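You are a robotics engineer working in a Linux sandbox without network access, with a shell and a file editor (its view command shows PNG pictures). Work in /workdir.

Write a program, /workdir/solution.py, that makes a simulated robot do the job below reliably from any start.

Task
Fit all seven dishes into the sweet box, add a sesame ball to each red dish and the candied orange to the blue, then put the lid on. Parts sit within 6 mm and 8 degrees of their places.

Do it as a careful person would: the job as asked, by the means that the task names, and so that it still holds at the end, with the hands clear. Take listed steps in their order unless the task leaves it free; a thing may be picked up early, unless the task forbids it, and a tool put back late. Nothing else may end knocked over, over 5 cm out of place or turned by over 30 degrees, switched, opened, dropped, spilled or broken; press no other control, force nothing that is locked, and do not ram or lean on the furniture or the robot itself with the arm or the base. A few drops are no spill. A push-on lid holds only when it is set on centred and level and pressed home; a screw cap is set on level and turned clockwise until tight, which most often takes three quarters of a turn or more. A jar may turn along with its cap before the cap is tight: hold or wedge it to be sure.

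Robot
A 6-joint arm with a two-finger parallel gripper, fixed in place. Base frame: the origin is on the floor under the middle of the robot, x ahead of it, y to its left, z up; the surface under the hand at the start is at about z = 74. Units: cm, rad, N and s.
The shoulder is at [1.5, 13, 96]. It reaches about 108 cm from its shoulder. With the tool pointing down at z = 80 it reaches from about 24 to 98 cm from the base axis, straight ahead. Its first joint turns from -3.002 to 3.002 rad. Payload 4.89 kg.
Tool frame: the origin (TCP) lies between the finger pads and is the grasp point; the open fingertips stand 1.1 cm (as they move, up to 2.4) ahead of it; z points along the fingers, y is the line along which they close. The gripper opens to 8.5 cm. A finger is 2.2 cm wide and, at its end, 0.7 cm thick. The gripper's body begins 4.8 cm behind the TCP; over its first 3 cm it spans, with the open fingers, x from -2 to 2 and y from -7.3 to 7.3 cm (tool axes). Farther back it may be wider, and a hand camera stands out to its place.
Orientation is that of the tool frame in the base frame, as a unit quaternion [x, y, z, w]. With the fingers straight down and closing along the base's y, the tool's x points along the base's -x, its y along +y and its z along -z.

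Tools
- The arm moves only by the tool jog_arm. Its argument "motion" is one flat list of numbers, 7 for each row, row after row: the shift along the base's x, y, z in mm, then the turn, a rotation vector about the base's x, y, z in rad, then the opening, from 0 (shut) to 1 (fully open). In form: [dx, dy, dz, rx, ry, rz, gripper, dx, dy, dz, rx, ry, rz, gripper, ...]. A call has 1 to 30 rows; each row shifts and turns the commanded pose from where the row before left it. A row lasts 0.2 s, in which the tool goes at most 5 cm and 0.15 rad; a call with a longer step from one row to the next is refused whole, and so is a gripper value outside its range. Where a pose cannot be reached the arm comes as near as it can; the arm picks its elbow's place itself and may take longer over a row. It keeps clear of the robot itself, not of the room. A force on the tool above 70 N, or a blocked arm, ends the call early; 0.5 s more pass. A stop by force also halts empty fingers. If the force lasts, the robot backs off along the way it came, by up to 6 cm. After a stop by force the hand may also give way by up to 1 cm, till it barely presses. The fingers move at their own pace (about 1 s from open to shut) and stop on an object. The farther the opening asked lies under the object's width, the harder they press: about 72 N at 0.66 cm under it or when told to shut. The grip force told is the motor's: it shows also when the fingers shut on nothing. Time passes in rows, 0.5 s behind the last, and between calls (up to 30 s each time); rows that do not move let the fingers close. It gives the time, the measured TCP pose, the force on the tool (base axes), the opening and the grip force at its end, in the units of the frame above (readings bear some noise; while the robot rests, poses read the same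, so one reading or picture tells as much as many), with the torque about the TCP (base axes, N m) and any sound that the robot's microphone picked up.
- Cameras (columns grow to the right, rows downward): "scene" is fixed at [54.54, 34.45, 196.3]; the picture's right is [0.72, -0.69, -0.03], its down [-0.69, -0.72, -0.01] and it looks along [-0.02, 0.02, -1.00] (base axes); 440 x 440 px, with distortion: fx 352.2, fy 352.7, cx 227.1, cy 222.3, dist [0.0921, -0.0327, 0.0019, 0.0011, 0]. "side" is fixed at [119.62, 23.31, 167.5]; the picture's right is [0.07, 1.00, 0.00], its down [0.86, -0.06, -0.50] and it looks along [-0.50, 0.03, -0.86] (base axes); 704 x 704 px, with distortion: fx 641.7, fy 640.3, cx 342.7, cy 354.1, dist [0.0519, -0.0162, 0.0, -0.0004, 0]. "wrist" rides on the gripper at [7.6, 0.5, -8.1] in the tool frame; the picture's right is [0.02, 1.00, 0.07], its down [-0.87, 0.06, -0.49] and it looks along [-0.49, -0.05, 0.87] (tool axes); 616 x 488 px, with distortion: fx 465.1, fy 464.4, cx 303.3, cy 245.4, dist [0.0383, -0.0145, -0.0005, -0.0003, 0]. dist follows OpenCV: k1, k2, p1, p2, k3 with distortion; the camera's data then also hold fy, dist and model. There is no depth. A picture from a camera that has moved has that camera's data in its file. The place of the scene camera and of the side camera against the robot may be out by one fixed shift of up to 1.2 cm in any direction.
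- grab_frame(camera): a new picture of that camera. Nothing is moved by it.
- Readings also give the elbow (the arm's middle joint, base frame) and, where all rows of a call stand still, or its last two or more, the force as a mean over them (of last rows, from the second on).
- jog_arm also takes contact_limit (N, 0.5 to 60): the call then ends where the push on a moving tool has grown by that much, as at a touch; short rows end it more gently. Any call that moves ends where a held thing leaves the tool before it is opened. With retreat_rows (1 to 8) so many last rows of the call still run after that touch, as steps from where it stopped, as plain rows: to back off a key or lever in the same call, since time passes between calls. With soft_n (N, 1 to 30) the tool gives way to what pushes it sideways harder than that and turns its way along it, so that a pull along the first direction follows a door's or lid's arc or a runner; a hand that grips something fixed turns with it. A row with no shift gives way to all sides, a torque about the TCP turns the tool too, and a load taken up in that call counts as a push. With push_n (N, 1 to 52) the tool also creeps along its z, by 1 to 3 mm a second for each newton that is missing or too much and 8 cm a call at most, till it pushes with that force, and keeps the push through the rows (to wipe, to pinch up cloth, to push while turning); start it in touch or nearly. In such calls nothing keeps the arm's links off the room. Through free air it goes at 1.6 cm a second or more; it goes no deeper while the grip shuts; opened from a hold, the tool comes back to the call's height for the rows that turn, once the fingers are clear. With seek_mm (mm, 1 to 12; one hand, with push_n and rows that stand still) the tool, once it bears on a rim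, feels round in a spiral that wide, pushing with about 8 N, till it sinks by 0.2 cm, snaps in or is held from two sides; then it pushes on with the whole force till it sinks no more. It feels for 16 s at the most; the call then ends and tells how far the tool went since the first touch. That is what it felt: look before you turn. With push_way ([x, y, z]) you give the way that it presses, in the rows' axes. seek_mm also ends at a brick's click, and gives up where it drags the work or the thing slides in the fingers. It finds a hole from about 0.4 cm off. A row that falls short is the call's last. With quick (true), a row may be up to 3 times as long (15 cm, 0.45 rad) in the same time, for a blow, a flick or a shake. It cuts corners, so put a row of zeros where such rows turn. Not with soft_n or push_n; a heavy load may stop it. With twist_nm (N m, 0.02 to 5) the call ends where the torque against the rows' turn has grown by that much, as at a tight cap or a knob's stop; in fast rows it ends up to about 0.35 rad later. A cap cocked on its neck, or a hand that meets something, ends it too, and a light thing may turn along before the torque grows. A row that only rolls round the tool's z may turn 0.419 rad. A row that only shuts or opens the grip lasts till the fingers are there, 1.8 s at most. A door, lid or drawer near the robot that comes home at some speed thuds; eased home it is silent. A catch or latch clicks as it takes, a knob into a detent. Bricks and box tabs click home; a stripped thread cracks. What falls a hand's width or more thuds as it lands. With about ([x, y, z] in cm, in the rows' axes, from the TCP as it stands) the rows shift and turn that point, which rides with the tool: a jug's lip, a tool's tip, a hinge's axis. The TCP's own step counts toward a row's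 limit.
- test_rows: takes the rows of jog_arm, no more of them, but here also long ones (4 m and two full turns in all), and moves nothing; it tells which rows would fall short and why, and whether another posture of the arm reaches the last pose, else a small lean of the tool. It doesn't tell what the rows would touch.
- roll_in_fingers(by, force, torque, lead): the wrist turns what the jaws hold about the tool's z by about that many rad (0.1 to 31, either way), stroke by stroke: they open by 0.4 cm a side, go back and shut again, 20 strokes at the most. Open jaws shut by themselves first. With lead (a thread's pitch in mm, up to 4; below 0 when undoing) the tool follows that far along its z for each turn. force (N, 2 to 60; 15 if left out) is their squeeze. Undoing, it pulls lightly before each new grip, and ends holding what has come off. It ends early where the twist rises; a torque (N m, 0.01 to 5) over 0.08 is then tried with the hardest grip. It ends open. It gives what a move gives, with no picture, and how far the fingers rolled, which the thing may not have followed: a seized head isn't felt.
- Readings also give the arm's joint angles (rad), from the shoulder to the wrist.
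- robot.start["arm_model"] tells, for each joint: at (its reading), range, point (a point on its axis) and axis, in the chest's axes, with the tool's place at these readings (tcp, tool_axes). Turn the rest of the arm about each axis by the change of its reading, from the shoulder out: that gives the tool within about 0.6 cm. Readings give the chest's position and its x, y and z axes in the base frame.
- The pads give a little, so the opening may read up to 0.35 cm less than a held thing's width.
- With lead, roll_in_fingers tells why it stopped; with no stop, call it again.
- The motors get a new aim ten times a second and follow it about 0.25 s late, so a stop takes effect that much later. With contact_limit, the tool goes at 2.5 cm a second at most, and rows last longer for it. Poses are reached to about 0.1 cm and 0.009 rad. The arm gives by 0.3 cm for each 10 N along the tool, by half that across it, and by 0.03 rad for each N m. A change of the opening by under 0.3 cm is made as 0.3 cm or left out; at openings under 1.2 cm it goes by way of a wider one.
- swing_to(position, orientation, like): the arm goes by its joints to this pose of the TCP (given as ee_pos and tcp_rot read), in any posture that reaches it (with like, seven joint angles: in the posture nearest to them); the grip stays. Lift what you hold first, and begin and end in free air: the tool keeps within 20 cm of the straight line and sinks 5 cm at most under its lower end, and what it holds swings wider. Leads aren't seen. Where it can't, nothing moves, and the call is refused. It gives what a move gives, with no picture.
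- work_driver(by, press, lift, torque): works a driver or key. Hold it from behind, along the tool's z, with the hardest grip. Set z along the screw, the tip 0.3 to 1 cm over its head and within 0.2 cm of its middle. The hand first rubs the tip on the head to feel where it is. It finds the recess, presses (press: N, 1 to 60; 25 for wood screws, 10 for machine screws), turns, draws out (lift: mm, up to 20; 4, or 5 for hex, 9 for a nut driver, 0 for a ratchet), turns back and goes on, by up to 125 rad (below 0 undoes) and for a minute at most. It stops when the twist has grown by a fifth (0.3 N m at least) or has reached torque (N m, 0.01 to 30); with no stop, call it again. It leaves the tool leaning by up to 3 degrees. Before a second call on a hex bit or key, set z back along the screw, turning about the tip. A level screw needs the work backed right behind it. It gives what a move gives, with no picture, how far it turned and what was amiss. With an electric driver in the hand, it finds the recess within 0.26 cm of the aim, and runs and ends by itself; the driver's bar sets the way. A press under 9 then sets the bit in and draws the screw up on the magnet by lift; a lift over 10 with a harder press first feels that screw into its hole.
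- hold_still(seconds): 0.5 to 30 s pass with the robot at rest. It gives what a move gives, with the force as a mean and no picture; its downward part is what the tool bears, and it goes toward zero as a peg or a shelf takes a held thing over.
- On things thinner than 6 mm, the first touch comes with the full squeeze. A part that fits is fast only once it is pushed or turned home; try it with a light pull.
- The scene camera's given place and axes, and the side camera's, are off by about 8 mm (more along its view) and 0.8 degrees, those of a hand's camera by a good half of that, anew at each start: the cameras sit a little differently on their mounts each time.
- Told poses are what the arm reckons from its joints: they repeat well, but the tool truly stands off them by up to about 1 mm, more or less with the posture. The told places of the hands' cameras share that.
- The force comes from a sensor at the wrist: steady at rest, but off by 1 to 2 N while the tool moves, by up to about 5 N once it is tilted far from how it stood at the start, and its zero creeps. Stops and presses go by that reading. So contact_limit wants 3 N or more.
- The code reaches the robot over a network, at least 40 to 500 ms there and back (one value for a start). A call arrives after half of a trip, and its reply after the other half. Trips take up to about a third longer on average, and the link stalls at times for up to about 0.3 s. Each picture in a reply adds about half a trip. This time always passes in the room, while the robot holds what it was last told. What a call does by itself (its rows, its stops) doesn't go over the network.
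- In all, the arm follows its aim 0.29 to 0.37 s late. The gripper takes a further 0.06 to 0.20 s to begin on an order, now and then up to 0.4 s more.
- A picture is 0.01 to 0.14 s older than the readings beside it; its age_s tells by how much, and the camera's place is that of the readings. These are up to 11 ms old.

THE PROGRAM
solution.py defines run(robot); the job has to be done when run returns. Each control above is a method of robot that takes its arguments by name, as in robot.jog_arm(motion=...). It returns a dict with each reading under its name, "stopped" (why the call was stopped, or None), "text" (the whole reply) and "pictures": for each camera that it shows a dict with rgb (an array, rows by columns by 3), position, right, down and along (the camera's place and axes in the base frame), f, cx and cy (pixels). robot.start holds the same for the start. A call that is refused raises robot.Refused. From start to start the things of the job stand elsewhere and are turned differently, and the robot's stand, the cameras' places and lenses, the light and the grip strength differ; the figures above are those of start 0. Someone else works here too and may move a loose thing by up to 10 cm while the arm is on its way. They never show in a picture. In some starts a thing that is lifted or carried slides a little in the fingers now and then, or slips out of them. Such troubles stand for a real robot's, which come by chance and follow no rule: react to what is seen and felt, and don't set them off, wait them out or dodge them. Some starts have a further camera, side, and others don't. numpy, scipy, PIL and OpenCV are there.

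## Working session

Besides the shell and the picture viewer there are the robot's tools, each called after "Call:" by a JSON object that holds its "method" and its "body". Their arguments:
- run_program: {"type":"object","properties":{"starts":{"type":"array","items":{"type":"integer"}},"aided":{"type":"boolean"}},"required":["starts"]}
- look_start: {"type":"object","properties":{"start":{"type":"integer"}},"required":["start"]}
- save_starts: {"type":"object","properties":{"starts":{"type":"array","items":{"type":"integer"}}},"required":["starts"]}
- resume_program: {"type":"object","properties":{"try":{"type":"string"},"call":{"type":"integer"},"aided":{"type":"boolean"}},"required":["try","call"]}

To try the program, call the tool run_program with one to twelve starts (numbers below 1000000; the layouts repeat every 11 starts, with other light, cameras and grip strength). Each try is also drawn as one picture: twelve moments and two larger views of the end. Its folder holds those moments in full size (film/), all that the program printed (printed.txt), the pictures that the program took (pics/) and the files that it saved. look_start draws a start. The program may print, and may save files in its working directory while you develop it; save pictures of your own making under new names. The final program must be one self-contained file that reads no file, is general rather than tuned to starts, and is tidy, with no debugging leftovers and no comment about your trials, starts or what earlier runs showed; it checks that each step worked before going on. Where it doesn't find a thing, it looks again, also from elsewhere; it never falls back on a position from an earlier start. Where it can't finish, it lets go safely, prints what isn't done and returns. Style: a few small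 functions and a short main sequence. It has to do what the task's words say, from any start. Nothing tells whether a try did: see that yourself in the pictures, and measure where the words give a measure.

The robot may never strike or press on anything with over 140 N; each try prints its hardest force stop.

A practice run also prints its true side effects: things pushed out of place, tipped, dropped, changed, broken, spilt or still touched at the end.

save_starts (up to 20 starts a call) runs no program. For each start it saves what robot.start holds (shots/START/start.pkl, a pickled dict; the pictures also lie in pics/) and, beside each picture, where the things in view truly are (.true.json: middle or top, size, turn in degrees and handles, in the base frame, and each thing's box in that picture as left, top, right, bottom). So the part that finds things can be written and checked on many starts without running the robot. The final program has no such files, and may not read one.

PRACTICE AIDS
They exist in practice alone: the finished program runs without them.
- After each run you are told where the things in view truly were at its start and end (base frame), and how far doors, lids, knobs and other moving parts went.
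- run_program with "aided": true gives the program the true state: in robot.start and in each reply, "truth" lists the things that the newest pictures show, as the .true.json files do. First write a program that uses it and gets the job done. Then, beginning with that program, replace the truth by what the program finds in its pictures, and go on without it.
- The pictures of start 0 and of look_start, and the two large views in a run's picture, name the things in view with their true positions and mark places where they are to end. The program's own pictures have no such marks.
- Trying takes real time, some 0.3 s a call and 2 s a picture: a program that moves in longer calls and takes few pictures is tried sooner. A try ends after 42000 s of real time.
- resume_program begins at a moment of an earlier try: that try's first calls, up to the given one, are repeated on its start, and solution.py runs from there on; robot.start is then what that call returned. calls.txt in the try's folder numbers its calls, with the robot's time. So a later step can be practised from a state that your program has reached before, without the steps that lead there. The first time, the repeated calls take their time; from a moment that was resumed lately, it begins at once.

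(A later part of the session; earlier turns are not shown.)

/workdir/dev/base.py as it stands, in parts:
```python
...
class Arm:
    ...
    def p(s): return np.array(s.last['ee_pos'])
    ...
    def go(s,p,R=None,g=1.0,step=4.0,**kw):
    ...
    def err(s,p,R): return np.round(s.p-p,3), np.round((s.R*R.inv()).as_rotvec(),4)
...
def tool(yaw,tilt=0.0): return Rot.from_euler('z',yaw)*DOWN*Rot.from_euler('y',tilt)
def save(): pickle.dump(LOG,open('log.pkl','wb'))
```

View /workdir/dev/a.png

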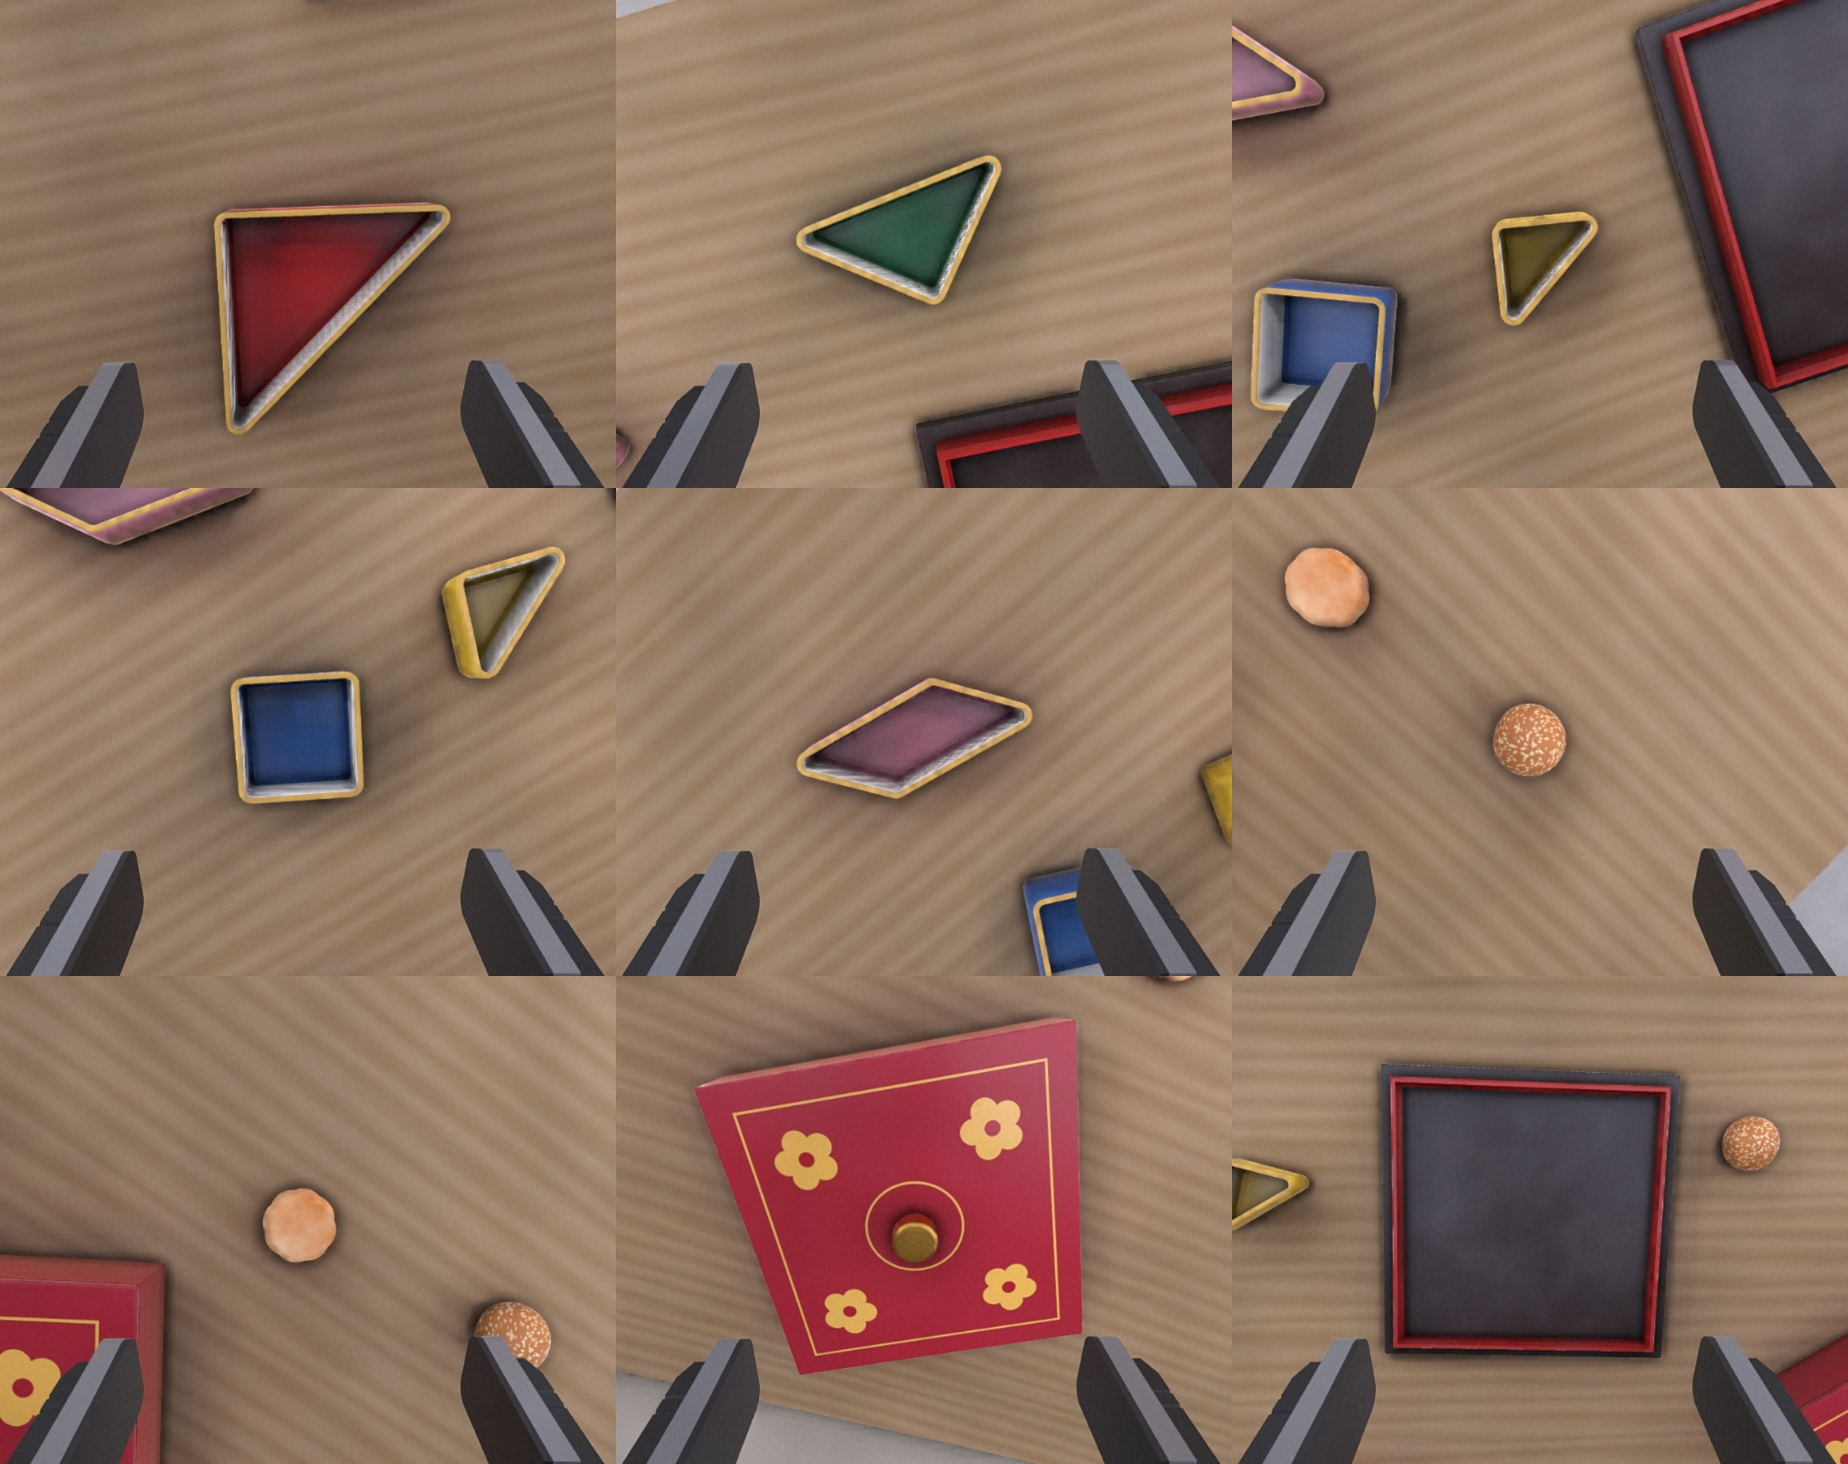

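```bash
cd /workdir && python3 -c "
import pickle,cv2,numpy as np
L=pickle.load(open('runs/004_start1/log.pkl','rb'))
def im(i): return L[i]['pictures']['wrist']['rgb'][:,:,::-1]
def c(i,x,y,w=150): return cv2.resize(im(i)[y:y+w,x:x+w],(450,450),interpolation=cv2.INTER_CUBIC)
cv2.imwrite('dev/a.png',np.vstack([np.hstack([c(8,395,0),c(4,290,338),c(38,230,200)]),np.hstack([c(9,230,200),c(11,200,190,180),c(32,20,260)])]))
"
```

```text
(no output)
```

View /workdir/dev/a.png

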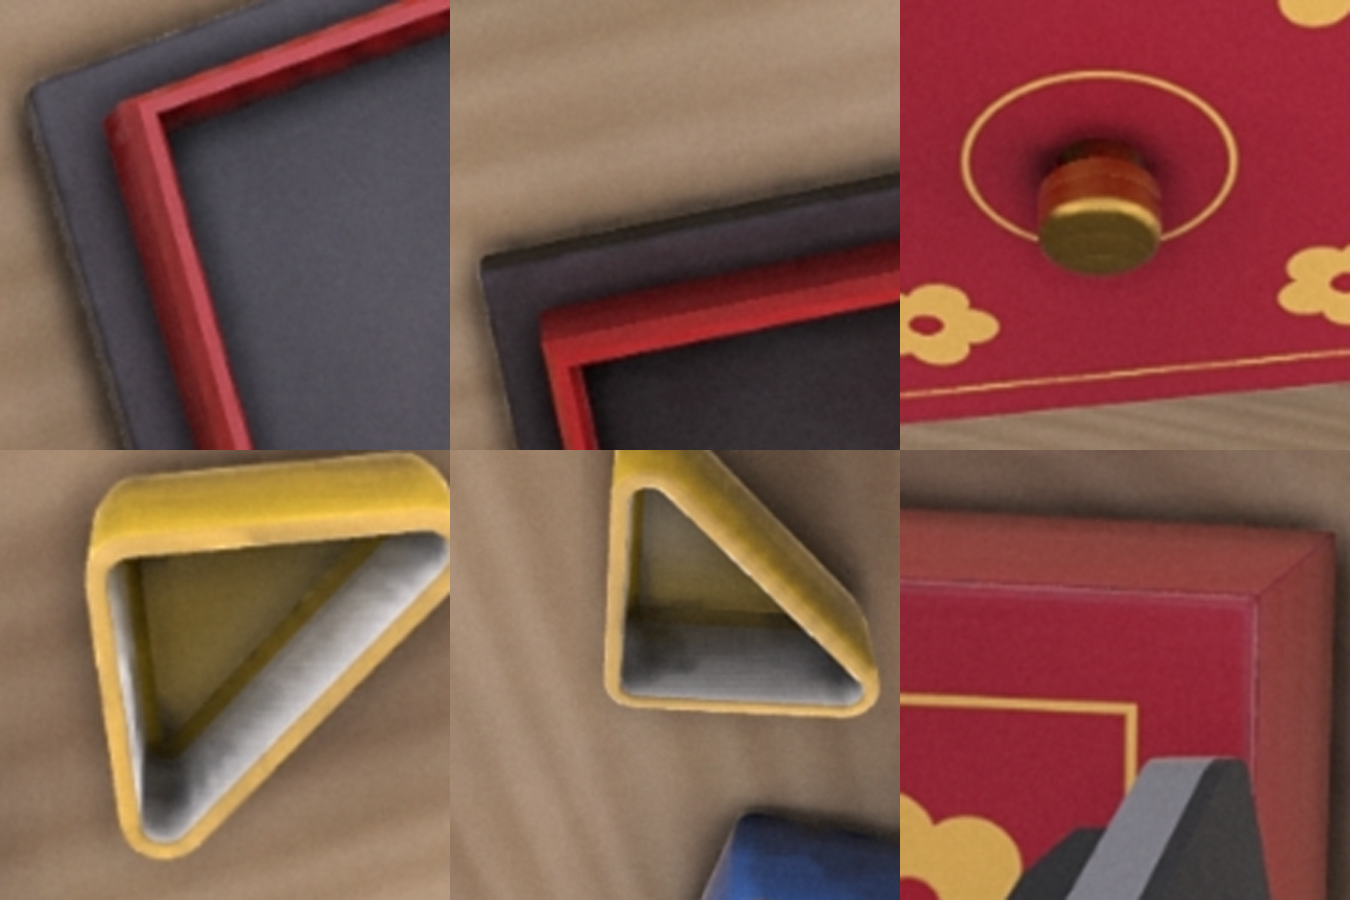

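```bash
cd /workdir && cat > dev/geo.py <<'EOF'
import pickle,cv2,numpy as np
from scipy.spatial.transform import Rotation as Rot
from scipy.optimize import least_squares
from scipy.ndimage import gaussian_filter1d
class V:
    def __init__(s,p):
        s.p=p; s.img=p['rgb'].astype(np.float32); s.R=np.array([p['right'],p['down'],p['along']]); s.c=np.array(p['position'])
    def proj(s,P,cal=np.zeros(6)):
        Q=((P-s.c)@s.R.T-cal[:3])@Rot.from_rotvec(cal[3:]).as_matrix()
        x,y=Q[...,0]/Q[...,2],Q[...,1]/Q[...,2]; k1,k2,p1,p2,k3=s.p['dist']; r=np.minimum(x*x+y*y,2)
        g=1+k1*r+k2*r*r
        return np.stack([s.p['f']*(x*g+2*p1*x*y+p2*(r+2*x*x))+s.p['cx'],s.p['fy']*(y*g+p1*(r+2*y*y)+2*p2*x*y)+s.p['cy']],-1)
    def samp(s,uv): 
        uv=uv.astype(np.float32); return cv2.remap(s.img,uv[...,0],uv[...,1],cv2.INTER_CUBIC)
U=18.6/4
q=2**.5
SH={'large':[(-2,0),(2,0),(0,2)],'medium':[(-q,0),(q,0),(0,q)],'small':[(-1,0),(1,0),(0,1)],'square':[(-q/2,-q/2),(q/2,-q/2),(q/2,q/2),(-q/2,q/2)],'slanted':[(-1.5,-.5),(.5,-.5),(1.5,.5),(-.5,.5)],'slanted2':[(-.5,-.5),(1.5,-.5),(.5,.5),(-1.5,.5)]}
def lines(poly,step=0.4,inset=0.75):
    poly=np.array(poly,float); P=[];N=[]
    for i in range(len(poly)):
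        a,b=poly[i],poly[(i+1)%len(poly)]; L=np.linalg.norm(b-a); t=(b-a)/L; n=np.array([t[1],-t[0]])
        def cut(u,v): return inset/np.tan(np.arccos(u@v/np.linalg.norm(v))/2)
        s0,s1=cut(t,poly[i-1]-a),L-cut(-t,poly[(i+2)%len(poly)]-b)
        for s in np.linspace(s0,s1,int((s1-s0)/step)+1): P.append(a+s*t);N.append(n)
    return np.array(P),np.array(N)
def w3(P,z,pose):
    c,s=np.cos(pose[2]),np.sin(pose[2]); return np.stack([c*P[...,0]-s*P[...,1]+pose[0],s*P[...,0]+c*P[...,1]+pose[1],P[...,0]*0+z],-1)
def gold(c): return (c[...,0]*0.2+c[...,1]*0.8)-c[...,2]*0.9
EOF
cat > dev/g1.py <<'EOF'
from geo import *
L=pickle.load(open('../runs/004_start1/log.pkl','rb'))
views=[V(l['pictures']['wrist']) for l in L]
T=L[-1]['truth']
out=[]
for vi,ti in [(0,0),(4,2),(8,3),(16,5),(20,6),(2,1)]:
    t=T[ti]; k=t['name'].split()[0]; P,N=lines(np.array(SH[k])*U)
    if len(SH[k])==3: P=P-[0,t['size'][1]/2+.1]
    uv=views[vi].proj(w3(P-0.1*N,77.9,[*t['centre'][:2],np.radians(t['yaw'])]))
    im=views[vi].p['rgb'][:,:,::-1].copy()
    for u in uv: cv2.circle(im,tuple(np.round(u).astype(int)),1,(255,255,0),-1)
    out.append(im)
cv2.imwrite('a.png',cv2.resize(np.vstack([np.hstack(out[:3]),np.hstack(out[3:])]),None,fx=.6,fy=.6,interpolation=cv2.INTER_AREA))
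# camera in tool frame
for l,v in list(zip(L,views))[:8]:
    R=Rot.from_quat(l['last']['tcp_rot']); print(R.inv().apply(v.c-l['last']['ee_pos']).round(3),(R.inv()*Rot.from_matrix(v.R.T)).as_rotvec().round(4))
EOF
cd dev && python3 g1.py
```

```text
[ 8.196 -0.445 -8.212] [-0.3656 -0.319   1.5333]
[ 8.237 -0.443 -8.153] [-0.3653 -0.3219  1.5314]
[ 8.167 -0.473 -8.26 ] [-0.3645 -0.3187  1.5337]
[ 8.197 -0.511 -8.237] [-0.3652 -0.3216  1.5331]
[ 8.183 -0.534 -8.245] [-0.3647 -0.3152  1.5332]
[ 8.203 -0.458 -8.238] [-0.3645 -0.3214  1.5324]
[ 8.175 -0.469 -8.225] [-0.3636 -0.3206  1.5341]
[ 8.212 -0.477 -8.243] [-0.3653 -0.3179  1.5311]
```

View /workdir/dev/a.png

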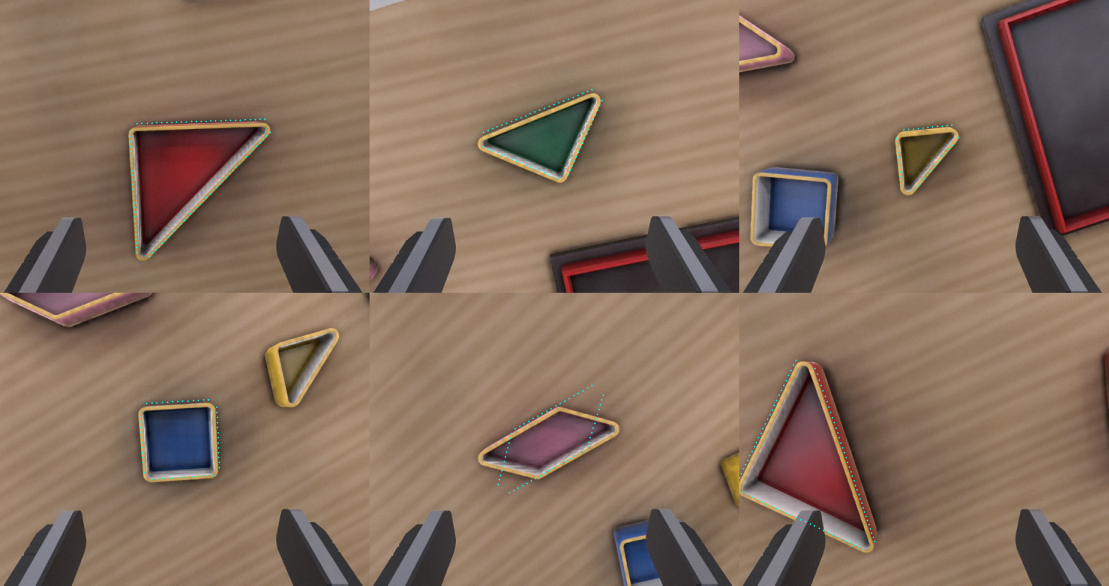

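```bash
cd /workdir/dev && cat > g2.py <<'EOF'
from geo import *
L=pickle.load(open('../runs/004_start1/log.pkl','rb'))
views=[V(l['pictures']['wrist']) for l in L]
T=L[-1]['truth']
pairs=[(0,0),(1,0),(2,1),(3,1)]+[(4+4*k+j,2+k) for k in range(5) for j in range(4)]
def model(ti):
    k=T[ti]['name'].split()[0]; k='slanted2' if k=='slanted' else k
    P,N=lines(np.array(SH[k])*U)
    if len(SH[k])==3: P=P-[0,T[ti]['size'][1]/2+.1]
    return P,N
M=[model(i) for i in range(7)]
x=np.r_[np.zeros(6),77.9,1.0,0.1,0.5,np.ravel([[*t['centre'][:2],np.radians(t['yaw'])] for t in T[:7]])]
x0=x.copy()
def pts(x,vi,ti,off): 
    P,N=M[ti]; return views[vi].proj(w3(P[:,None]*x[7]-np.atleast_1d(off)[None,:,None]*N[:,None],x[6],x[10+3*ti:13+3*ti]),x[:6])
for rng in [0.7,0.4,0.15,0.12]:
    obs=[]
    for vi,ti in pairs:
        for e,sg in [(8,1),(9,-1)]:
            o=x[e]+np.arange(-rng,rng,0.01); uv=pts(x,vi,ti,o); c=views[vi].samp(uv)
            g=sg*gaussian_filter1d(gold(c),3,axis=1,order=1,mode='nearest'); j=g.argmax(1); i=np.arange(len(j))
            n=uv[:,-1]-uv[:,0]; n/=np.linalg.norm(n,axis=1)[:,None]
            ok=g[i,j]>1.2
            obs.append((vi,ti,e,uv[i,j],n,ok))
    def res(x): return np.concatenate([(((pts(x,vi,ti,x[e])[:,0]-uv)*n).sum(1))[ok] for vi,ti,e,uv,n,ok in obs])
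    r=least_squares(res,x,loss='soft_l1',f_scale=0.5,x_scale='jac'); x=r.x
    print(rng,np.median(abs(r.fun)),r.fun.std(),x[:10].round(4))
print(((x-x0)[10:].reshape(-1,3)*[1,1,57.3]).round(2))
for vi,ti,e,uv,n,ok in obs[1::2]:
    d=((pts(x,vi,ti,x[e])[:,0]-uv)*n).sum(1)[ok]; sh=np.linalg.lstsq(n[ok],d)[0]; print(vi,sh.round(2),(d-n[ok]@sh).std().round(2),end=' | ')
np.save('cal1.npy',x)
EOF
python3 g2.py
```

```text
0.7 0.307463579042234 2.357835537778242 [ 1.99800e-01 -2.64000e-01 -1.63300e-01 -1.40000e-03 -3.80000e-03
  4.00000e-03  7.79162e+01  9.94700e-01  7.36000e-02  3.73700e-01]
0.4 0.21814523765701727 0.7598700262586373 [ 1.89400e-01 -3.04600e-01 -1.78600e-01 -2.50000e-03 -3.40000e-03
  3.20000e-03  7.78608e+01  9.97900e-01  8.20000e-02  3.78700e-01]
0.15 0.2112167284253339 0.4463550038501687 [ 1.95500e-01 -2.99500e-01 -1.82600e-01 -2.20000e-03 -3.60000e-03
  3.00000e-03  7.78665e+01  9.98300e-01  8.39000e-02  3.80100e-01]
0.12 0.21054780997905442 0.38956197796872444 [ 1.9460e-01 -3.0090e-01 -1.8100e-01 -2.3000e-03 -3.6000e-03  3.0000e-03
  7.7865e+01  9.9830e-01  8.4200e-02  3.8000e-01]
[[ 0.05 -0.   -0.24]
 [ 0.08 -0.01 -0.24]
 [ 0.09  0.04  0.25]
 [ 0.04  0.01 -0.18]
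 [ 0.03  0.04 -0.25]
 [ 0.02  0.02 -0.04]
 [ 0.06  0.01  0.29]]
0 [ 0.1  -0.44] 0.18 | 1 [0.08 0.02] 0.17 | 2 [0.15 0.06] 0.17 | 3 [-0.17 -0.33] 0.16 | 4 [-0.12  0.13] 0.15 | 5 [ 0.31 -0.4 ] 0.16 | 6 [-0.   -0.14] 0.18 | 7 [-0.02  0.83] 0.16 | 8 [ 0.23 -0.32] 0.16 | 9 [-0.07 -0.33] 0.15 | 10 [-0.25  0.03] 0.16 | 11 [-0.12 -0.24] 0.18 | 12 [0.24 0.05] 0.17 | 13 [ 0.37 -0.43] 0.14 | 14 [-0.11 -0.33] 0.17 | 15 [-0.37  0.31] 0.15 | 16 [-0.19 -0.11] 0.2 | 17 [-0.24 -0.47] 0.17 | 18 [-0.22  0.19] 0.13 | 19 [ 0.04 -0.24] 0.16 | 20 [-0.22 -0.11] 0.14 | 21 [ 0.31 -0.05] 0.11 | 22 [ 0.16 -0.6 ] 0.18 | 23 [ 0.32 -0.33] 0.17 | 
```

```bash
cd /workdir/dev && cat > g3.py <<'EOF'
from geo import *
from scipy.optimize import minimize
L=pickle.load(open('../runs/004_start1/log.pkl','rb'))
views=[V(l['pictures']['wrist']) for l in L]
cal=np.load('cal1.npy')[:6]; Z0=74.89
def section(pose,ids,ds,zs,half=7):
    acc=np.zeros((len(zs),len(ds))); n=0
    for vi in ids:
        v=views[vi]; cc=v.c+cal[:3]@v.R
        for k in range(4):
            p=[pose[0],pose[1],pose[2]+k*np.pi/2]; zr=Z0+zs.mean()
            D=np.arange(ds[0]-4,ds[-1]+4,0.01); A=np.linspace(-half,half,30)
            P=np.stack(np.meshgrid(D,A),-1); uv=v.proj(w3(P,zr,p),cal)
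            ok=(uv[...,0]>3)&(uv[...,0]<612)&(uv[...,1]>3)&(uv[...,1]<484)&~((uv[...,1]>355)&((uv[...,0]<150)|(uv[...,0]>455)))
            rows=ok[:,300:-300].all(1)
            if rows.sum()<6: continue
            prof=v.samp(uv)[rows].mean(0); g=np.linalg.norm(gaussian_filter1d(prof,1.5,axis=0,order=1),axis=1)
            pk=np.r_[False,(g[1:-1]>g[2:])&(g[1:-1]>g[:-2])&(g[1:-1]>0.7),False]
            g=gaussian_filter1d(pk*1.0,1.5)
            dc=(cc[:2]-pose[:2])@[np.cos(p[2]),np.sin(p[2])]
            dd=dc+(ds[None]-dc)*(cc[2]-zr)/(cc[2]-Z0-zs[:,None])
            acc+=np.interp(dd,D,g); n+=1
    return acc
def show(acc,ds,zs):
    im=cv2.cvtColor((np.clip(acc/acc.max(),0,1)**.8*255).astype(np.uint8)[::-1],cv2.COLOR_GRAY2BGR)
    from scipy.ndimage import maximum_filter
    for i,j in zip(*np.where((acc==maximum_filter(acc,25))&(acc>0.35*acc.max()))): print('  d %.2f z %.2f  %.2f'%(ds[j],zs[i],acc[i,j]))
    return im
ds=np.arange(8.8,11.6,.005); zs=np.arange(-.3,2.5,.005)
ids=[4,5,8,9,10,11,12,13,28,29,30,31]+list(range(40,47))
p0=np.array([50.95,33.3,np.radians(-55)])
r=minimize(lambda d:-(section(p0+d*[1,1,.1],ids[-7:],ds[::4],zs[::4])**3).sum(),np.zeros(3),method='Nelder-Mead',options=dict(initial_simplex=np.r_[np.zeros((1,3)),np.eye(3)*.04],maxfev=50)); p=p0+r.x*[1,1,.1]; print(p)
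a=show(section(p,ids,ds,zs),ds,zs)
ds=np.arange(6,11.6,.01); zs=np.arange(-.3,5.3,.01); ids=[32,33,34,35,36,37,38,39,40,42,43,44,45,46]
p0=np.array([47.55,69.2,np.radians(-111)])
r=minimize(lambda d:-(section(p0+d*[1,1,.1],ids[:8],ds[::2],zs[::2])**3).sum(),np.zeros(3),method='Nelder-Mead',options=dict(initial_simplex=np.r_[np.zeros((1,3)),np.eye(3)*.04],maxfev=50)); p=p0+r.x*[1,1,.1]; print(p)
b=show(section(p,ids,ds,zs),ds,zs)
# knob: project on vertical plane through the centre
v=views[38]; d=p[:2]-v.c[:2]; d/=np.linalg.norm(d); t=np.array([-d[1],d[0]])
A,Z=np.meshgrid(np.arange(-2.8,2.8,.01),np.arange(9,3.4,-.01)); P=np.stack([p[0]+A*t[0],p[1]+A*t[1],Z0+Z],-1)
c=v.samp(v.proj(P,cal)).clip(0,255).astype(np.uint8)[:560,:,::-1].copy(); c[::100,:]=255; c[:,80::100]=255
print('elev tan',(v.c[2]-Z0-6)/np.linalg.norm(p[:2]-v.c[:2]))
cv2.imwrite('a.png',np.hstack([a[:560],b[:560],c]))
EOF
python3 g3.py
```

```text
[50.91554264 33.31407996 -0.95534392]
  d 9.67 z -0.30  2.72
  d 10.41 z -0.30  2.10
  d 11.06 z -0.30  2.69
  d 11.33 z -0.29  2.38
  d 10.27 z -0.29  2.52
  d 10.73 z -0.26  2.30
  d 9.46 z -0.25  2.75
  d 9.95 z -0.25  2.87
  d 10.91 z -0.25  3.00
  d 11.14 z -0.24  3.10
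  d 10.55 z -0.22  2.53
  d 10.35 z -0.20  2.22
  d 9.73 z -0.19  2.39
  d 11.52 z -0.17  3.59
  d 10.90 z -0.17  3.04
  d 11.22 z -0.15  2.93
  d 10.06 z -0.13  2.63
  d 11.37 z -0.13  3.79
  d 9.56 z -0.10  3.24
  d 10.23 z -0.09  2.23
  d 9.09 z -0.08  3.03
  d 9.83 z -0.07  3.15
  d 10.94 z -0.06  3.06
  d 11.21 z -0.06  2.90
  d 10.34 z -0.05  2.18
  d 10.43 z -0.05  2.71
  d 11.08 z -0.04  2.73
  d 10.75 z -0.04  2.84
  d 9.36 z -0.03  3.36
  d 9.51 z 0.01  2.88
  d 10.33 z 0.03  2.31
  d 8.98 z 0.04  2.75
  d 9.96 z 0.04  2.95
  d 10.24 z 0.04  2.33
  d 11.04 z 0.04  2.60
  d 11.27 z 0.04  3.35
  d 11.52 z 0.05  2.86
  d 11.38 z 0.08  2.85
  d 10.73 z 0.09  2.55
  d 10.86 z 0.11  3.94
  d 11.04 z 0.11  2.54
  d 9.12 z 0.12  2.70
  d 9.63 z 0.13  2.86
  d 10.54 z 0.13  2.09
  d 11.51 z 0.14  2.93
  d 8.97 z 0.15  2.33
  d 10.95 z 0.15  2.80
  d 11.15 z 0.15  3.50
  d 9.72 z 0.15  2.53
  d 9.38 z 0.16  2.73
  d 9.27 z 0.18  3.35
  d 11.30 z 0.22  3.18
  d 11.38 z 0.24  2.82
  d 10.79 z 0.24  3.35
  d 9.12 z 0.25  2.97
  d 9.53 z 0.25  3.22
  d 9.98 z 0.26  2.59
  d 11.52 z 0.27  2.99
  d 10.87 z 0.28  3.31
  d 9.80 z 0.29  3.40
  d 10.22 z 0.30  2.41
  d 9.03 z 0.30  2.46
  d 10.47 z 0.32  2.73
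  d 9.36 z 0.33  2.65
  d 10.98 z 0.34  4.02
  d 11.25 z 0.34  3.21
  d 9.45 z 0.36  2.89
  d 9.18 z 0.36  3.41
  d 10.89 z 0.38  3.01
  d 11.55 z 0.40  2.62
  d 8.98 z 0.41  2.33
  d 9.55 z 0.42  3.00
  d 9.87 z 0.43  3.13
  d 9.76 z 0.44  2.86
  d 9.98 z 0.46  2.27
  d 11.18 z 0.46  2.93
  d 11.27 z 0.46  2.86
  d 9.20 z 0.47  3.19
  d 10.75 z 0.48  2.08
  d 11.52 z 0.48  2.60
  d 10.23 z 0.50  3.22
  d 11.38 z 0.51  4.16
  d 9.57 z 0.52  2.89
  d 10.46 z 0.52  2.62
  d 10.07 z 0.54  2.89
  d 9.07 z 0.54  3.28
  d 9.73 z 0.55  2.53
  d 10.98 z 0.56  4.54
  d 10.41 z 0.60  2.39
  d 9.47 z 0.61  3.19
  d 9.10 z 0.62  3.31
  d 11.17 z 0.63  3.22
  d 9.89 z 0.64  2.37
  d 11.33 z 0.64  3.72
  d 9.78 z 0.65  2.85
  d 10.00 z 0.66  3.05
  d 9.00 z 0.67  3.15
  d 9.57 z 0.68  3.56
  d 10.62 z 0.69  2.07
  d 10.92 z 0.70  4.63
  d 10.33 z 0.73  2.46
  d 11.29 z 0.75  3.29
  d 9.14 z 0.75  3.45
  d 11.44 z 0.75  3.34
  d 11.21 z 0.81  3.61
  d 10.21 z 0.82  2.92
  d 9.91 z 0.83  3.90
  d 9.80 z 0.83  2.45
  d 10.38 z 0.84  2.17
  d 10.53 z 0.84  2.50
  d 9.53 z 0.84  3.06
  d 10.86 z 0.85  4.66
  d 11.39 z 0.85  3.44
  d 9.35 z 0.86  5.09
  d 10.15 z 0.90  3.06
  d 9.75 z 0.91  2.62
  d 11.01 z 0.93  2.81
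  d 9.67 z 0.95  2.74
  d 11.14 z 0.95  3.71
  d 11.33 z 0.96  2.65
  d 11.22 z 0.98  3.97
  d 9.11 z 1.00  2.40
  d 10.42 z 1.00  3.25
  d 9.31 z 1.01  3.83
  d 8.97 z 1.03  4.21
  d 9.77 z 1.05  3.59
  d 9.56 z 1.06  2.79
  d 11.13 z 1.10  4.57
  d 9.96 z 1.11  3.03
  d 10.20 z 1.11  2.29
  d 11.47 z 1.12  2.44
  d 11.22 z 1.14  3.06
  d 10.08 z 1.14  3.12
  d 9.10 z 1.15  2.85
  d 10.31 z 1.16  2.73
  d 10.73 z 1.18  2.63
  d 9.96 z 1.21  3.05
  d 11.37 z 1.21  2.25
  d 8.85 z 1.22  3.97
  d 9.35 z 1.25  3.30
  d 10.36 z 1.26  3.17
  d 11.05 z 1.31  3.34
  d 11.26 z 1.31  2.92
  d 9.54 z 1.32  3.39
  d 8.82 z 1.32  3.71
  d 9.10 z 1.33  2.38
  d 9.25 z 1.33  3.40
  d 9.82 z 1.34  2.80
  d 8.97 z 1.35  3.28
  d 10.92 z 1.35  3.23
  d 10.21 z 1.36  2.84
  d 9.91 z 1.41  2.90
  d 11.00 z 1.42  3.02
  d 8.95 z 1.44  3.25
  d 9.29 z 1.45  2.47
  d 9.55 z 1.45  2.73
  d 10.00 z 1.47  2.71
  d 11.36 z 1.47  2.09
  d 8.87 z 1.47  3.20
  d 10.15 z 1.48  2.86
  d 9.65 z 1.48  2.94
  d 10.36 z 1.49  2.74
  d 9.07 z 1.51  2.75
  d 9.86 z 1.51  2.72
  d 11.19 z 1.51  2.46
  d 11.10 z 1.52  3.21
  d 11.36 z 1.54  2.10
  d 8.99 z 1.54  3.07
  d 10.93 z 1.55  2.88
  d 9.20 z 1.56  2.16
  d 9.35 z 1.56  2.78
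  d 10.34 z 1.58  2.55
  d 9.54 z 1.59  2.69
  d 8.88 z 1.60  3.01
  d 10.24 z 1.61  2.62
  d 10.73 z 1.62  2.17
  d 10.88 z 1.64  2.92
  d 9.18 z 1.65  2.31
  d 9.78 z 1.65  3.12
  d 10.01 z 1.65  3.16
  d 10.34 z 1.66  2.66
  d 9.44 z 1.67  3.04
  d 11.43 z 1.67  2.27
  d 9.69 z 1.72  2.45
  d 9.34 z 1.76  3.68
  d 8.91 z 1.77  2.38
  d 10.70 z 1.77  2.30
  d 9.46 z 1.78  2.10
  d 10.54 z 1.78  2.54
  d 10.19 z 1.78  2.78
  d 10.27 z 1.79  2.85
  d 10.85 z 1.79  3.18
  d 11.11 z 1.80  2.24
  d 9.13 z 1.83  2.87
  d 9.02 z 1.86  2.39
  d 9.92 z 1.87  5.92
  d 8.91 z 1.89  2.40
  d 10.76 z 1.89  2.74
  d 11.08 z 1.94  2.61
  d 9.28 z 1.95  2.76
  d 9.37 z 1.95  3.19
  d 10.04 z 1.97  2.25
  d 10.60 z 1.97  2.54
  d 10.99 z 2.00  2.21
  d 11.07 z 2.02  2.60
  d 10.12 z 2.03  3.33
  d 9.86 z 2.04  3.36
  d 10.63 z 2.05  2.46
  d 9.11 z 2.06  3.30
  d 9.00 z 2.07  3.12
  d 10.74 z 2.07  2.57
  d 9.22 z 2.09  2.50
  d 10.40 z 2.12  3.15
  d 9.75 z 2.13  4.06
  d 9.51 z 2.14  5.31
  d 9.95 z 2.14  2.20
  d 10.93 z 2.19  2.28
  d 9.07 z 2.21  3.02
  d 11.04 z 2.22  2.47
  d 10.14 z 2.22  2.72
  d 11.16 z 2.25  2.22
  d 9.25 z 2.27  2.31
  d 11.01 z 2.28  2.46
  d 9.33 z 2.29  2.21
  d 9.80 z 2.29  3.68
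  d 10.41 z 2.30  2.82
  d 10.10 z 2.32  2.62
  d 10.26 z 2.34  2.42
  d 8.84 z 2.34  2.23
  d 8.97 z 2.35  2.59
  d 9.56 z 2.35  2.25
  d 10.74 z 2.35  3.00
  d 9.24 z 2.36  2.49
  d 9.92 z 2.39  3.12
  d 9.36 z 2.43  2.66
  d 9.12 z 2.45  3.04
  d 8.83 z 2.47  2.11
  d 10.31 z 2.47  2.49
  d 11.19 z 2.47  2.30
  d 10.16 z 2.49  2.22
  d 9.21 z 2.50  2.24
  d 9.43 z 2.50  2.58
  d 10.66 z 2.50  2.08
  d 10.86 z 2.50  2.54
  d 11.12 z 2.50  2.19
[47.53588846 69.20040994 -1.93443669]
  d 7.44 z -0.30  1.09
  d 9.00 z -0.30  0.90
  d 10.77 z -0.23  1.02
  d 7.97 z -0.20  0.96
  d 10.12 z -0.19  1.55
  d 7.24 z -0.13  0.86
  d 10.28 z -0.11  1.33
  d 10.91 z -0.11  1.05
  d 7.43 z -0.08  0.85
  d 10.52 z 0.00  1.72
  d 9.10 z 0.01  0.98
  d 10.85 z 0.02  1.08
  d 11.03 z 0.09  1.10
  d 10.03 z 0.10  1.37
  d 7.92 z 0.12  1.05
  d 8.12 z 0.12  0.90
  d 6.91 z 0.15  0.91
  d 6.56 z 0.16  0.87
  d 10.29 z 0.16  1.38
  d 8.96 z 0.27  0.84
  d 10.56 z 0.29  1.28
  d 11.33 z 0.29  1.02
  d 10.88 z 0.31  1.31
  d 11.15 z 0.31  0.85
  d 8.06 z 0.33  1.26
  d 6.54 z 0.44  1.13
  d 10.33 z 0.46  1.05
  d 11.23 z 0.47  0.90
  d 11.57 z 0.52  0.95
  d 9.80 z 0.53  0.87
  d 10.69 z 0.53  1.44
  d 7.87 z 0.58  1.11
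  d 6.01 z 0.62  1.03
  d 9.59 z 0.69  0.86
  d 10.58 z 0.69  1.49
  d 10.35 z 0.74  0.98
  d 10.93 z 0.74  1.28
  d 11.10 z 0.74  1.07
  d 11.39 z 0.79  0.93
  d 10.20 z 0.80  1.13
  d 6.06 z 0.84  1.29
  d 7.88 z 0.84  1.24
  d 6.48 z 0.85  1.24
  d 10.49 z 0.93  0.98
  d 10.73 z 0.95  1.00
  d 11.47 z 0.96  0.91
  d 6.64 z 0.98  0.86
  d 11.04 z 1.01  1.28
  d 7.50 z 1.03  0.96
  d 10.11 z 1.05  1.00
  d 7.04 z 1.08  0.89
  d 8.33 z 1.08  0.93
  d 10.75 z 1.12  0.92
  d 10.38 z 1.17  0.95
  d 6.08 z 1.18  0.92
  d 7.39 z 1.18  0.97
  d 9.34 z 1.18  0.86
  d 8.28 z 1.22  0.89
  d 6.45 z 1.23  0.87
  d 10.91 z 1.26  0.86
  d 11.10 z 1.27  1.11
  d 8.48 z 1.31  0.95
  d 6.17 z 1.34  1.04
  d 8.22 z 1.37  0.98
  d 7.36 z 1.38  1.13
  d 9.31 z 1.38  1.16
  d 10.63 z 1.38  1.45
  d 6.39 z 1.39  0.90
  d 7.77 z 1.40  0.90
  d 6.59 z 1.42  0.85
  d 9.62 z 1.43  0.89
  d 10.99 z 1.44  1.14
  d 10.40 z 1.45  1.08
  d 10.26 z 1.46  1.16
  d 11.30 z 1.47  1.04
  d 8.33 z 1.53  0.97
  d 9.91 z 1.56  0.92
  d 6.56 z 1.62  0.99
  d 9.74 z 1.63  0.95
  d 11.57 z 1.65  0.96
  d 10.64 z 1.69  1.00
  d 9.14 z 1.70  0.89
  d 10.28 z 1.70  1.11
  d 11.13 z 1.70  1.01
  d 8.19 z 1.72  1.02
  d 8.84 z 1.72  0.95
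  d 6.34 z 1.78  0.98
  d 10.93 z 1.80  0.98
  d 11.22 z 1.85  0.89
  d 9.90 z 1.90  1.04
  d 7.15 z 1.93  0.91
  d 10.95 z 1.93  0.97
  d 6.79 z 1.95  1.28
  d 7.87 z 1.96  1.08
  d 7.36 z 1.97  0.97
  d 11.46 z 2.00  1.08
  d 10.66 z 2.03  0.97
  d 8.95 z 2.05  0.92
  d 9.70 z 2.08  1.44
  d 11.20 z 2.11  1.03
  d 7.46 z 2.15  0.99
  d 11.39 z 2.22  1.22
  d 6.70 z 2.27  0.97
  d 7.68 z 2.30  1.28
  d 7.82 z 2.30  1.16
  d 6.44 z 2.33  0.89
  d 10.33 z 2.33  1.01
  d 7.25 z 2.35  1.02
  d 11.16 z 2.37  1.07
  d 11.50 z 2.38  1.01
  d 9.45 z 2.42  1.29
  d 9.75 z 2.47  0.90
  d 8.49 z 2.48  1.02
  d 7.65 z 2.49  1.18
  d 7.79 z 2.49  1.22
  d 11.30 z 2.49  1.16
  d 10.48 z 2.51  0.94
  d 9.69 z 2.63  1.00
  d 9.07 z 2.67  1.04
  d 9.21 z 2.68  1.00
  d 11.36 z 2.68  0.92
  d 7.75 z 2.69  1.16
  d 8.23 z 2.69  1.18
  d 8.40 z 2.70  0.92
  d 11.06 z 2.74  1.14
  d 10.84 z 2.76  1.18
  d 9.61 z 2.80  1.17
  d 9.77 z 2.83  1.08
  d 6.10 z 2.85  0.93
  d 11.59 z 2.85  0.91
  d 9.91 z 2.86  0.99
  d 8.00 z 2.87  1.06
  d 6.51 z 2.88  1.15
  d 10.37 z 2.89  0.99
  d 11.08 z 2.91  1.25
  d 7.55 z 2.98  1.46
  d 6.17 z 3.02  0.94
  d 8.08 z 3.04  1.02
  d 9.98 z 3.05  0.93
  d 11.20 z 3.06  1.19
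  d 8.76 z 3.07  1.02
  d 11.49 z 3.08  0.96
  d 9.46 z 3.09  1.01
  d 11.05 z 3.12  1.14
  d 6.64 z 3.19  1.22
  d 7.86 z 3.19  1.00
  d 8.03 z 3.19  0.94
  d 9.92 z 3.19  1.02
  d 6.27 z 3.21  0.94
  d 11.54 z 3.23  0.87
  d 7.43 z 3.25  1.28
  d 8.60 z 3.28  0.94
  d 6.40 z 3.29  0.94
  d 10.40 z 3.30  0.93
  d 7.05 z 3.33  0.97
  d 9.17 z 3.35  1.07
  d 7.83 z 3.37  0.94
  d 10.75 z 3.37  0.97
  d 11.01 z 3.39  1.46
  d 11.29 z 3.39  0.90
  d 8.48 z 3.42  0.86
  d 9.56 z 3.43  1.11
  d 6.11 z 3.45  0.84
  d 7.09 z 3.48  1.00
  d 9.42 z 3.52  1.11
  d 10.76 z 3.54  0.94
  d 11.03 z 3.55  1.17
  d 9.97 z 3.66  0.86
  d 10.32 z 3.66  0.92
  d 7.41 z 3.68  1.36
  d 10.91 z 3.71  1.11
  d 9.11 z 3.73  1.02
  d 8.25 z 3.74  0.86
  d 7.14 z 3.76  1.65
  d 11.11 z 3.82  0.89
  d 9.40 z 3.83  0.98
  d 10.21 z 3.89  1.02
  d 9.53 z 3.92  0.84
  d 10.45 z 3.92  1.03
  d 9.87 z 3.93  1.16
  d 6.20 z 3.94  1.09
  d 7.05 z 3.96  1.05
  d 11.25 z 3.96  0.99
  d 7.58 z 4.03  0.99
  d 7.40 z 4.04  1.17
  d 6.83 z 4.05  1.04
  d 10.80 z 4.05  1.37
  d 8.52 z 4.11  1.03
  d 9.84 z 4.13  0.88
  d 6.16 z 4.16  0.93
  d 8.96 z 4.17  1.49
  d 7.72 z 4.24  0.97
  d 8.31 z 4.25  0.89
  d 10.81 z 4.25  1.03
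  d 6.91 z 4.27  0.99
  d 10.48 z 4.27  1.27
  d 8.79 z 4.28  1.23
  d 9.21 z 4.31  1.64
  d 11.15 z 4.31  1.05
  d 7.28 z 4.42  1.22
  d 8.93 z 4.43  1.44
  d 8.90 z 4.57  1.70
  d 6.73 z 4.59  1.21
  d 10.84 z 4.61  1.10
  d 6.96 z 4.72  1.28
  d 10.56 z 4.77  2.13
  d 8.72 z 4.78  1.99
  d 6.64 z 4.82  1.03
  d 8.99 z 4.83  2.37
  d 6.00 z 4.86  0.97
  d 7.01 z 4.86  1.15
  d 7.37 z 4.87  1.88
  d 10.53 z 4.92  2.02
  d 6.53 z 4.99  1.45
  d 7.27 z 5.04  2.02
  d 8.77 z 5.06  2.11
  d 8.92 z 5.07  1.94
elev tan 0.8171450251924409
```

View /workdir/dev/a.png

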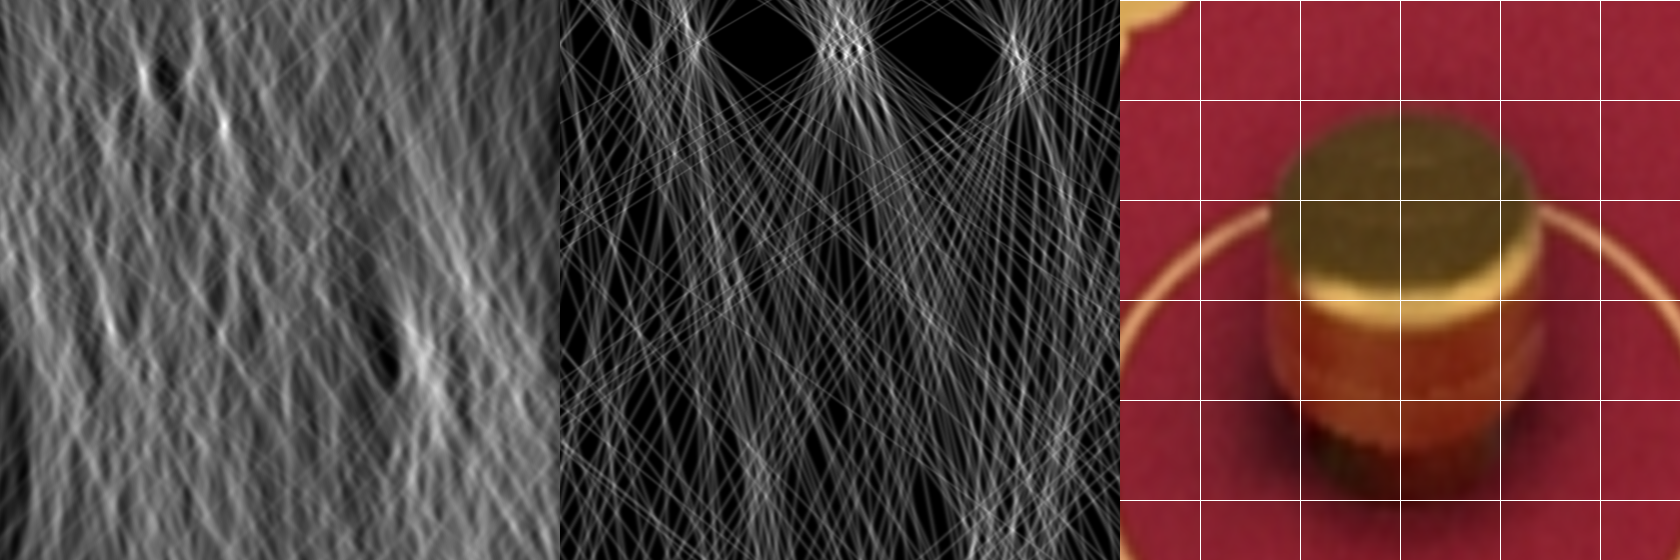

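```bash
cd /workdir && cat dev/base.py > solution.py; cat >> solution.py <<'EOF'
def run(robot):
    a=Arm(robot); np.set_printoptions(suppress=True,linewidth=200)
    R=tool(0.3); p=np.array([50,15,92.])
    a.go(p,R); print('go',a.err(p,R))
    for i in range(3):
        a.last=robot.hold_still(seconds=0.5); print('hold',a.err(p,R))
    def jog(tag,rows,**kw):
        nonlocal p,R
        for r in rows: p=p+np.array(r[:3])/10; R=Rot.from_rotvec(r[3:6])*R
        a.last=robot.jog_arm(motion=[float(v) for r in rows for v in r],**kw); e=a.err(p,R)
        a.last=robot.hold_still(seconds=0.5); print(tag,*e,'|',*a.err(p,R))
    for i in range(3): jog('zero',[[0,0,0,0,0,0,1]])
    for i in range(4): jog('x+.3',[[0.3,0,0,0,0,0,1]])
    for i in range(4): jog('x-1',[[-1,0,0,0,0,0,1]])
    for i in range(3): jog('y+.5',[[0,0.5,0,0,0,0,1]])
    for i in range(3): jog('rz',[[0,0,0,0,0,0.004,1]])
    for i in range(6): jog('z-5',[[0,0,-5,0,0,0,1]])
    for i in range(6): jog('z+5',[[0,0,5,0,0,0,1]])
    for i in range(2):
        jog('z-30',[[0,0,-10,0,0,0,1]]*3); jog('z+30',[[0,0,10,0,0,0,1]]*3)
    for i in range(2):
        jog('z-30c',[[0,0,-10,0,0,0,1]]*3,contact_limit=4); jog('z+30',[[0,0,10,0,0,0,1]]*3)
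    for i in range(2):
        jog('x+100',[[25,0,0,0,0,0,1]]*4); jog('x-100',[[-25,0,0,0,0,0,1]]*4)
    for g in [1,0.6,0.45,0.3,0.15,0.04,0]:
        a.go([49,12,79],R,g=g); a.last=robot.jog_arm(motion=[0,0,0,0,0,0,g])
        r=a.go([49,12,75],R,g=g,step=0.2,contact_limit=4); print(g,r['gripper_width'],r['ee_pos'],r['ft_force'],r['gripper_force'])
        a.go([49,12,79],R,g=g)
    print(r['text'])
EOF
```

```text
(no output)
```

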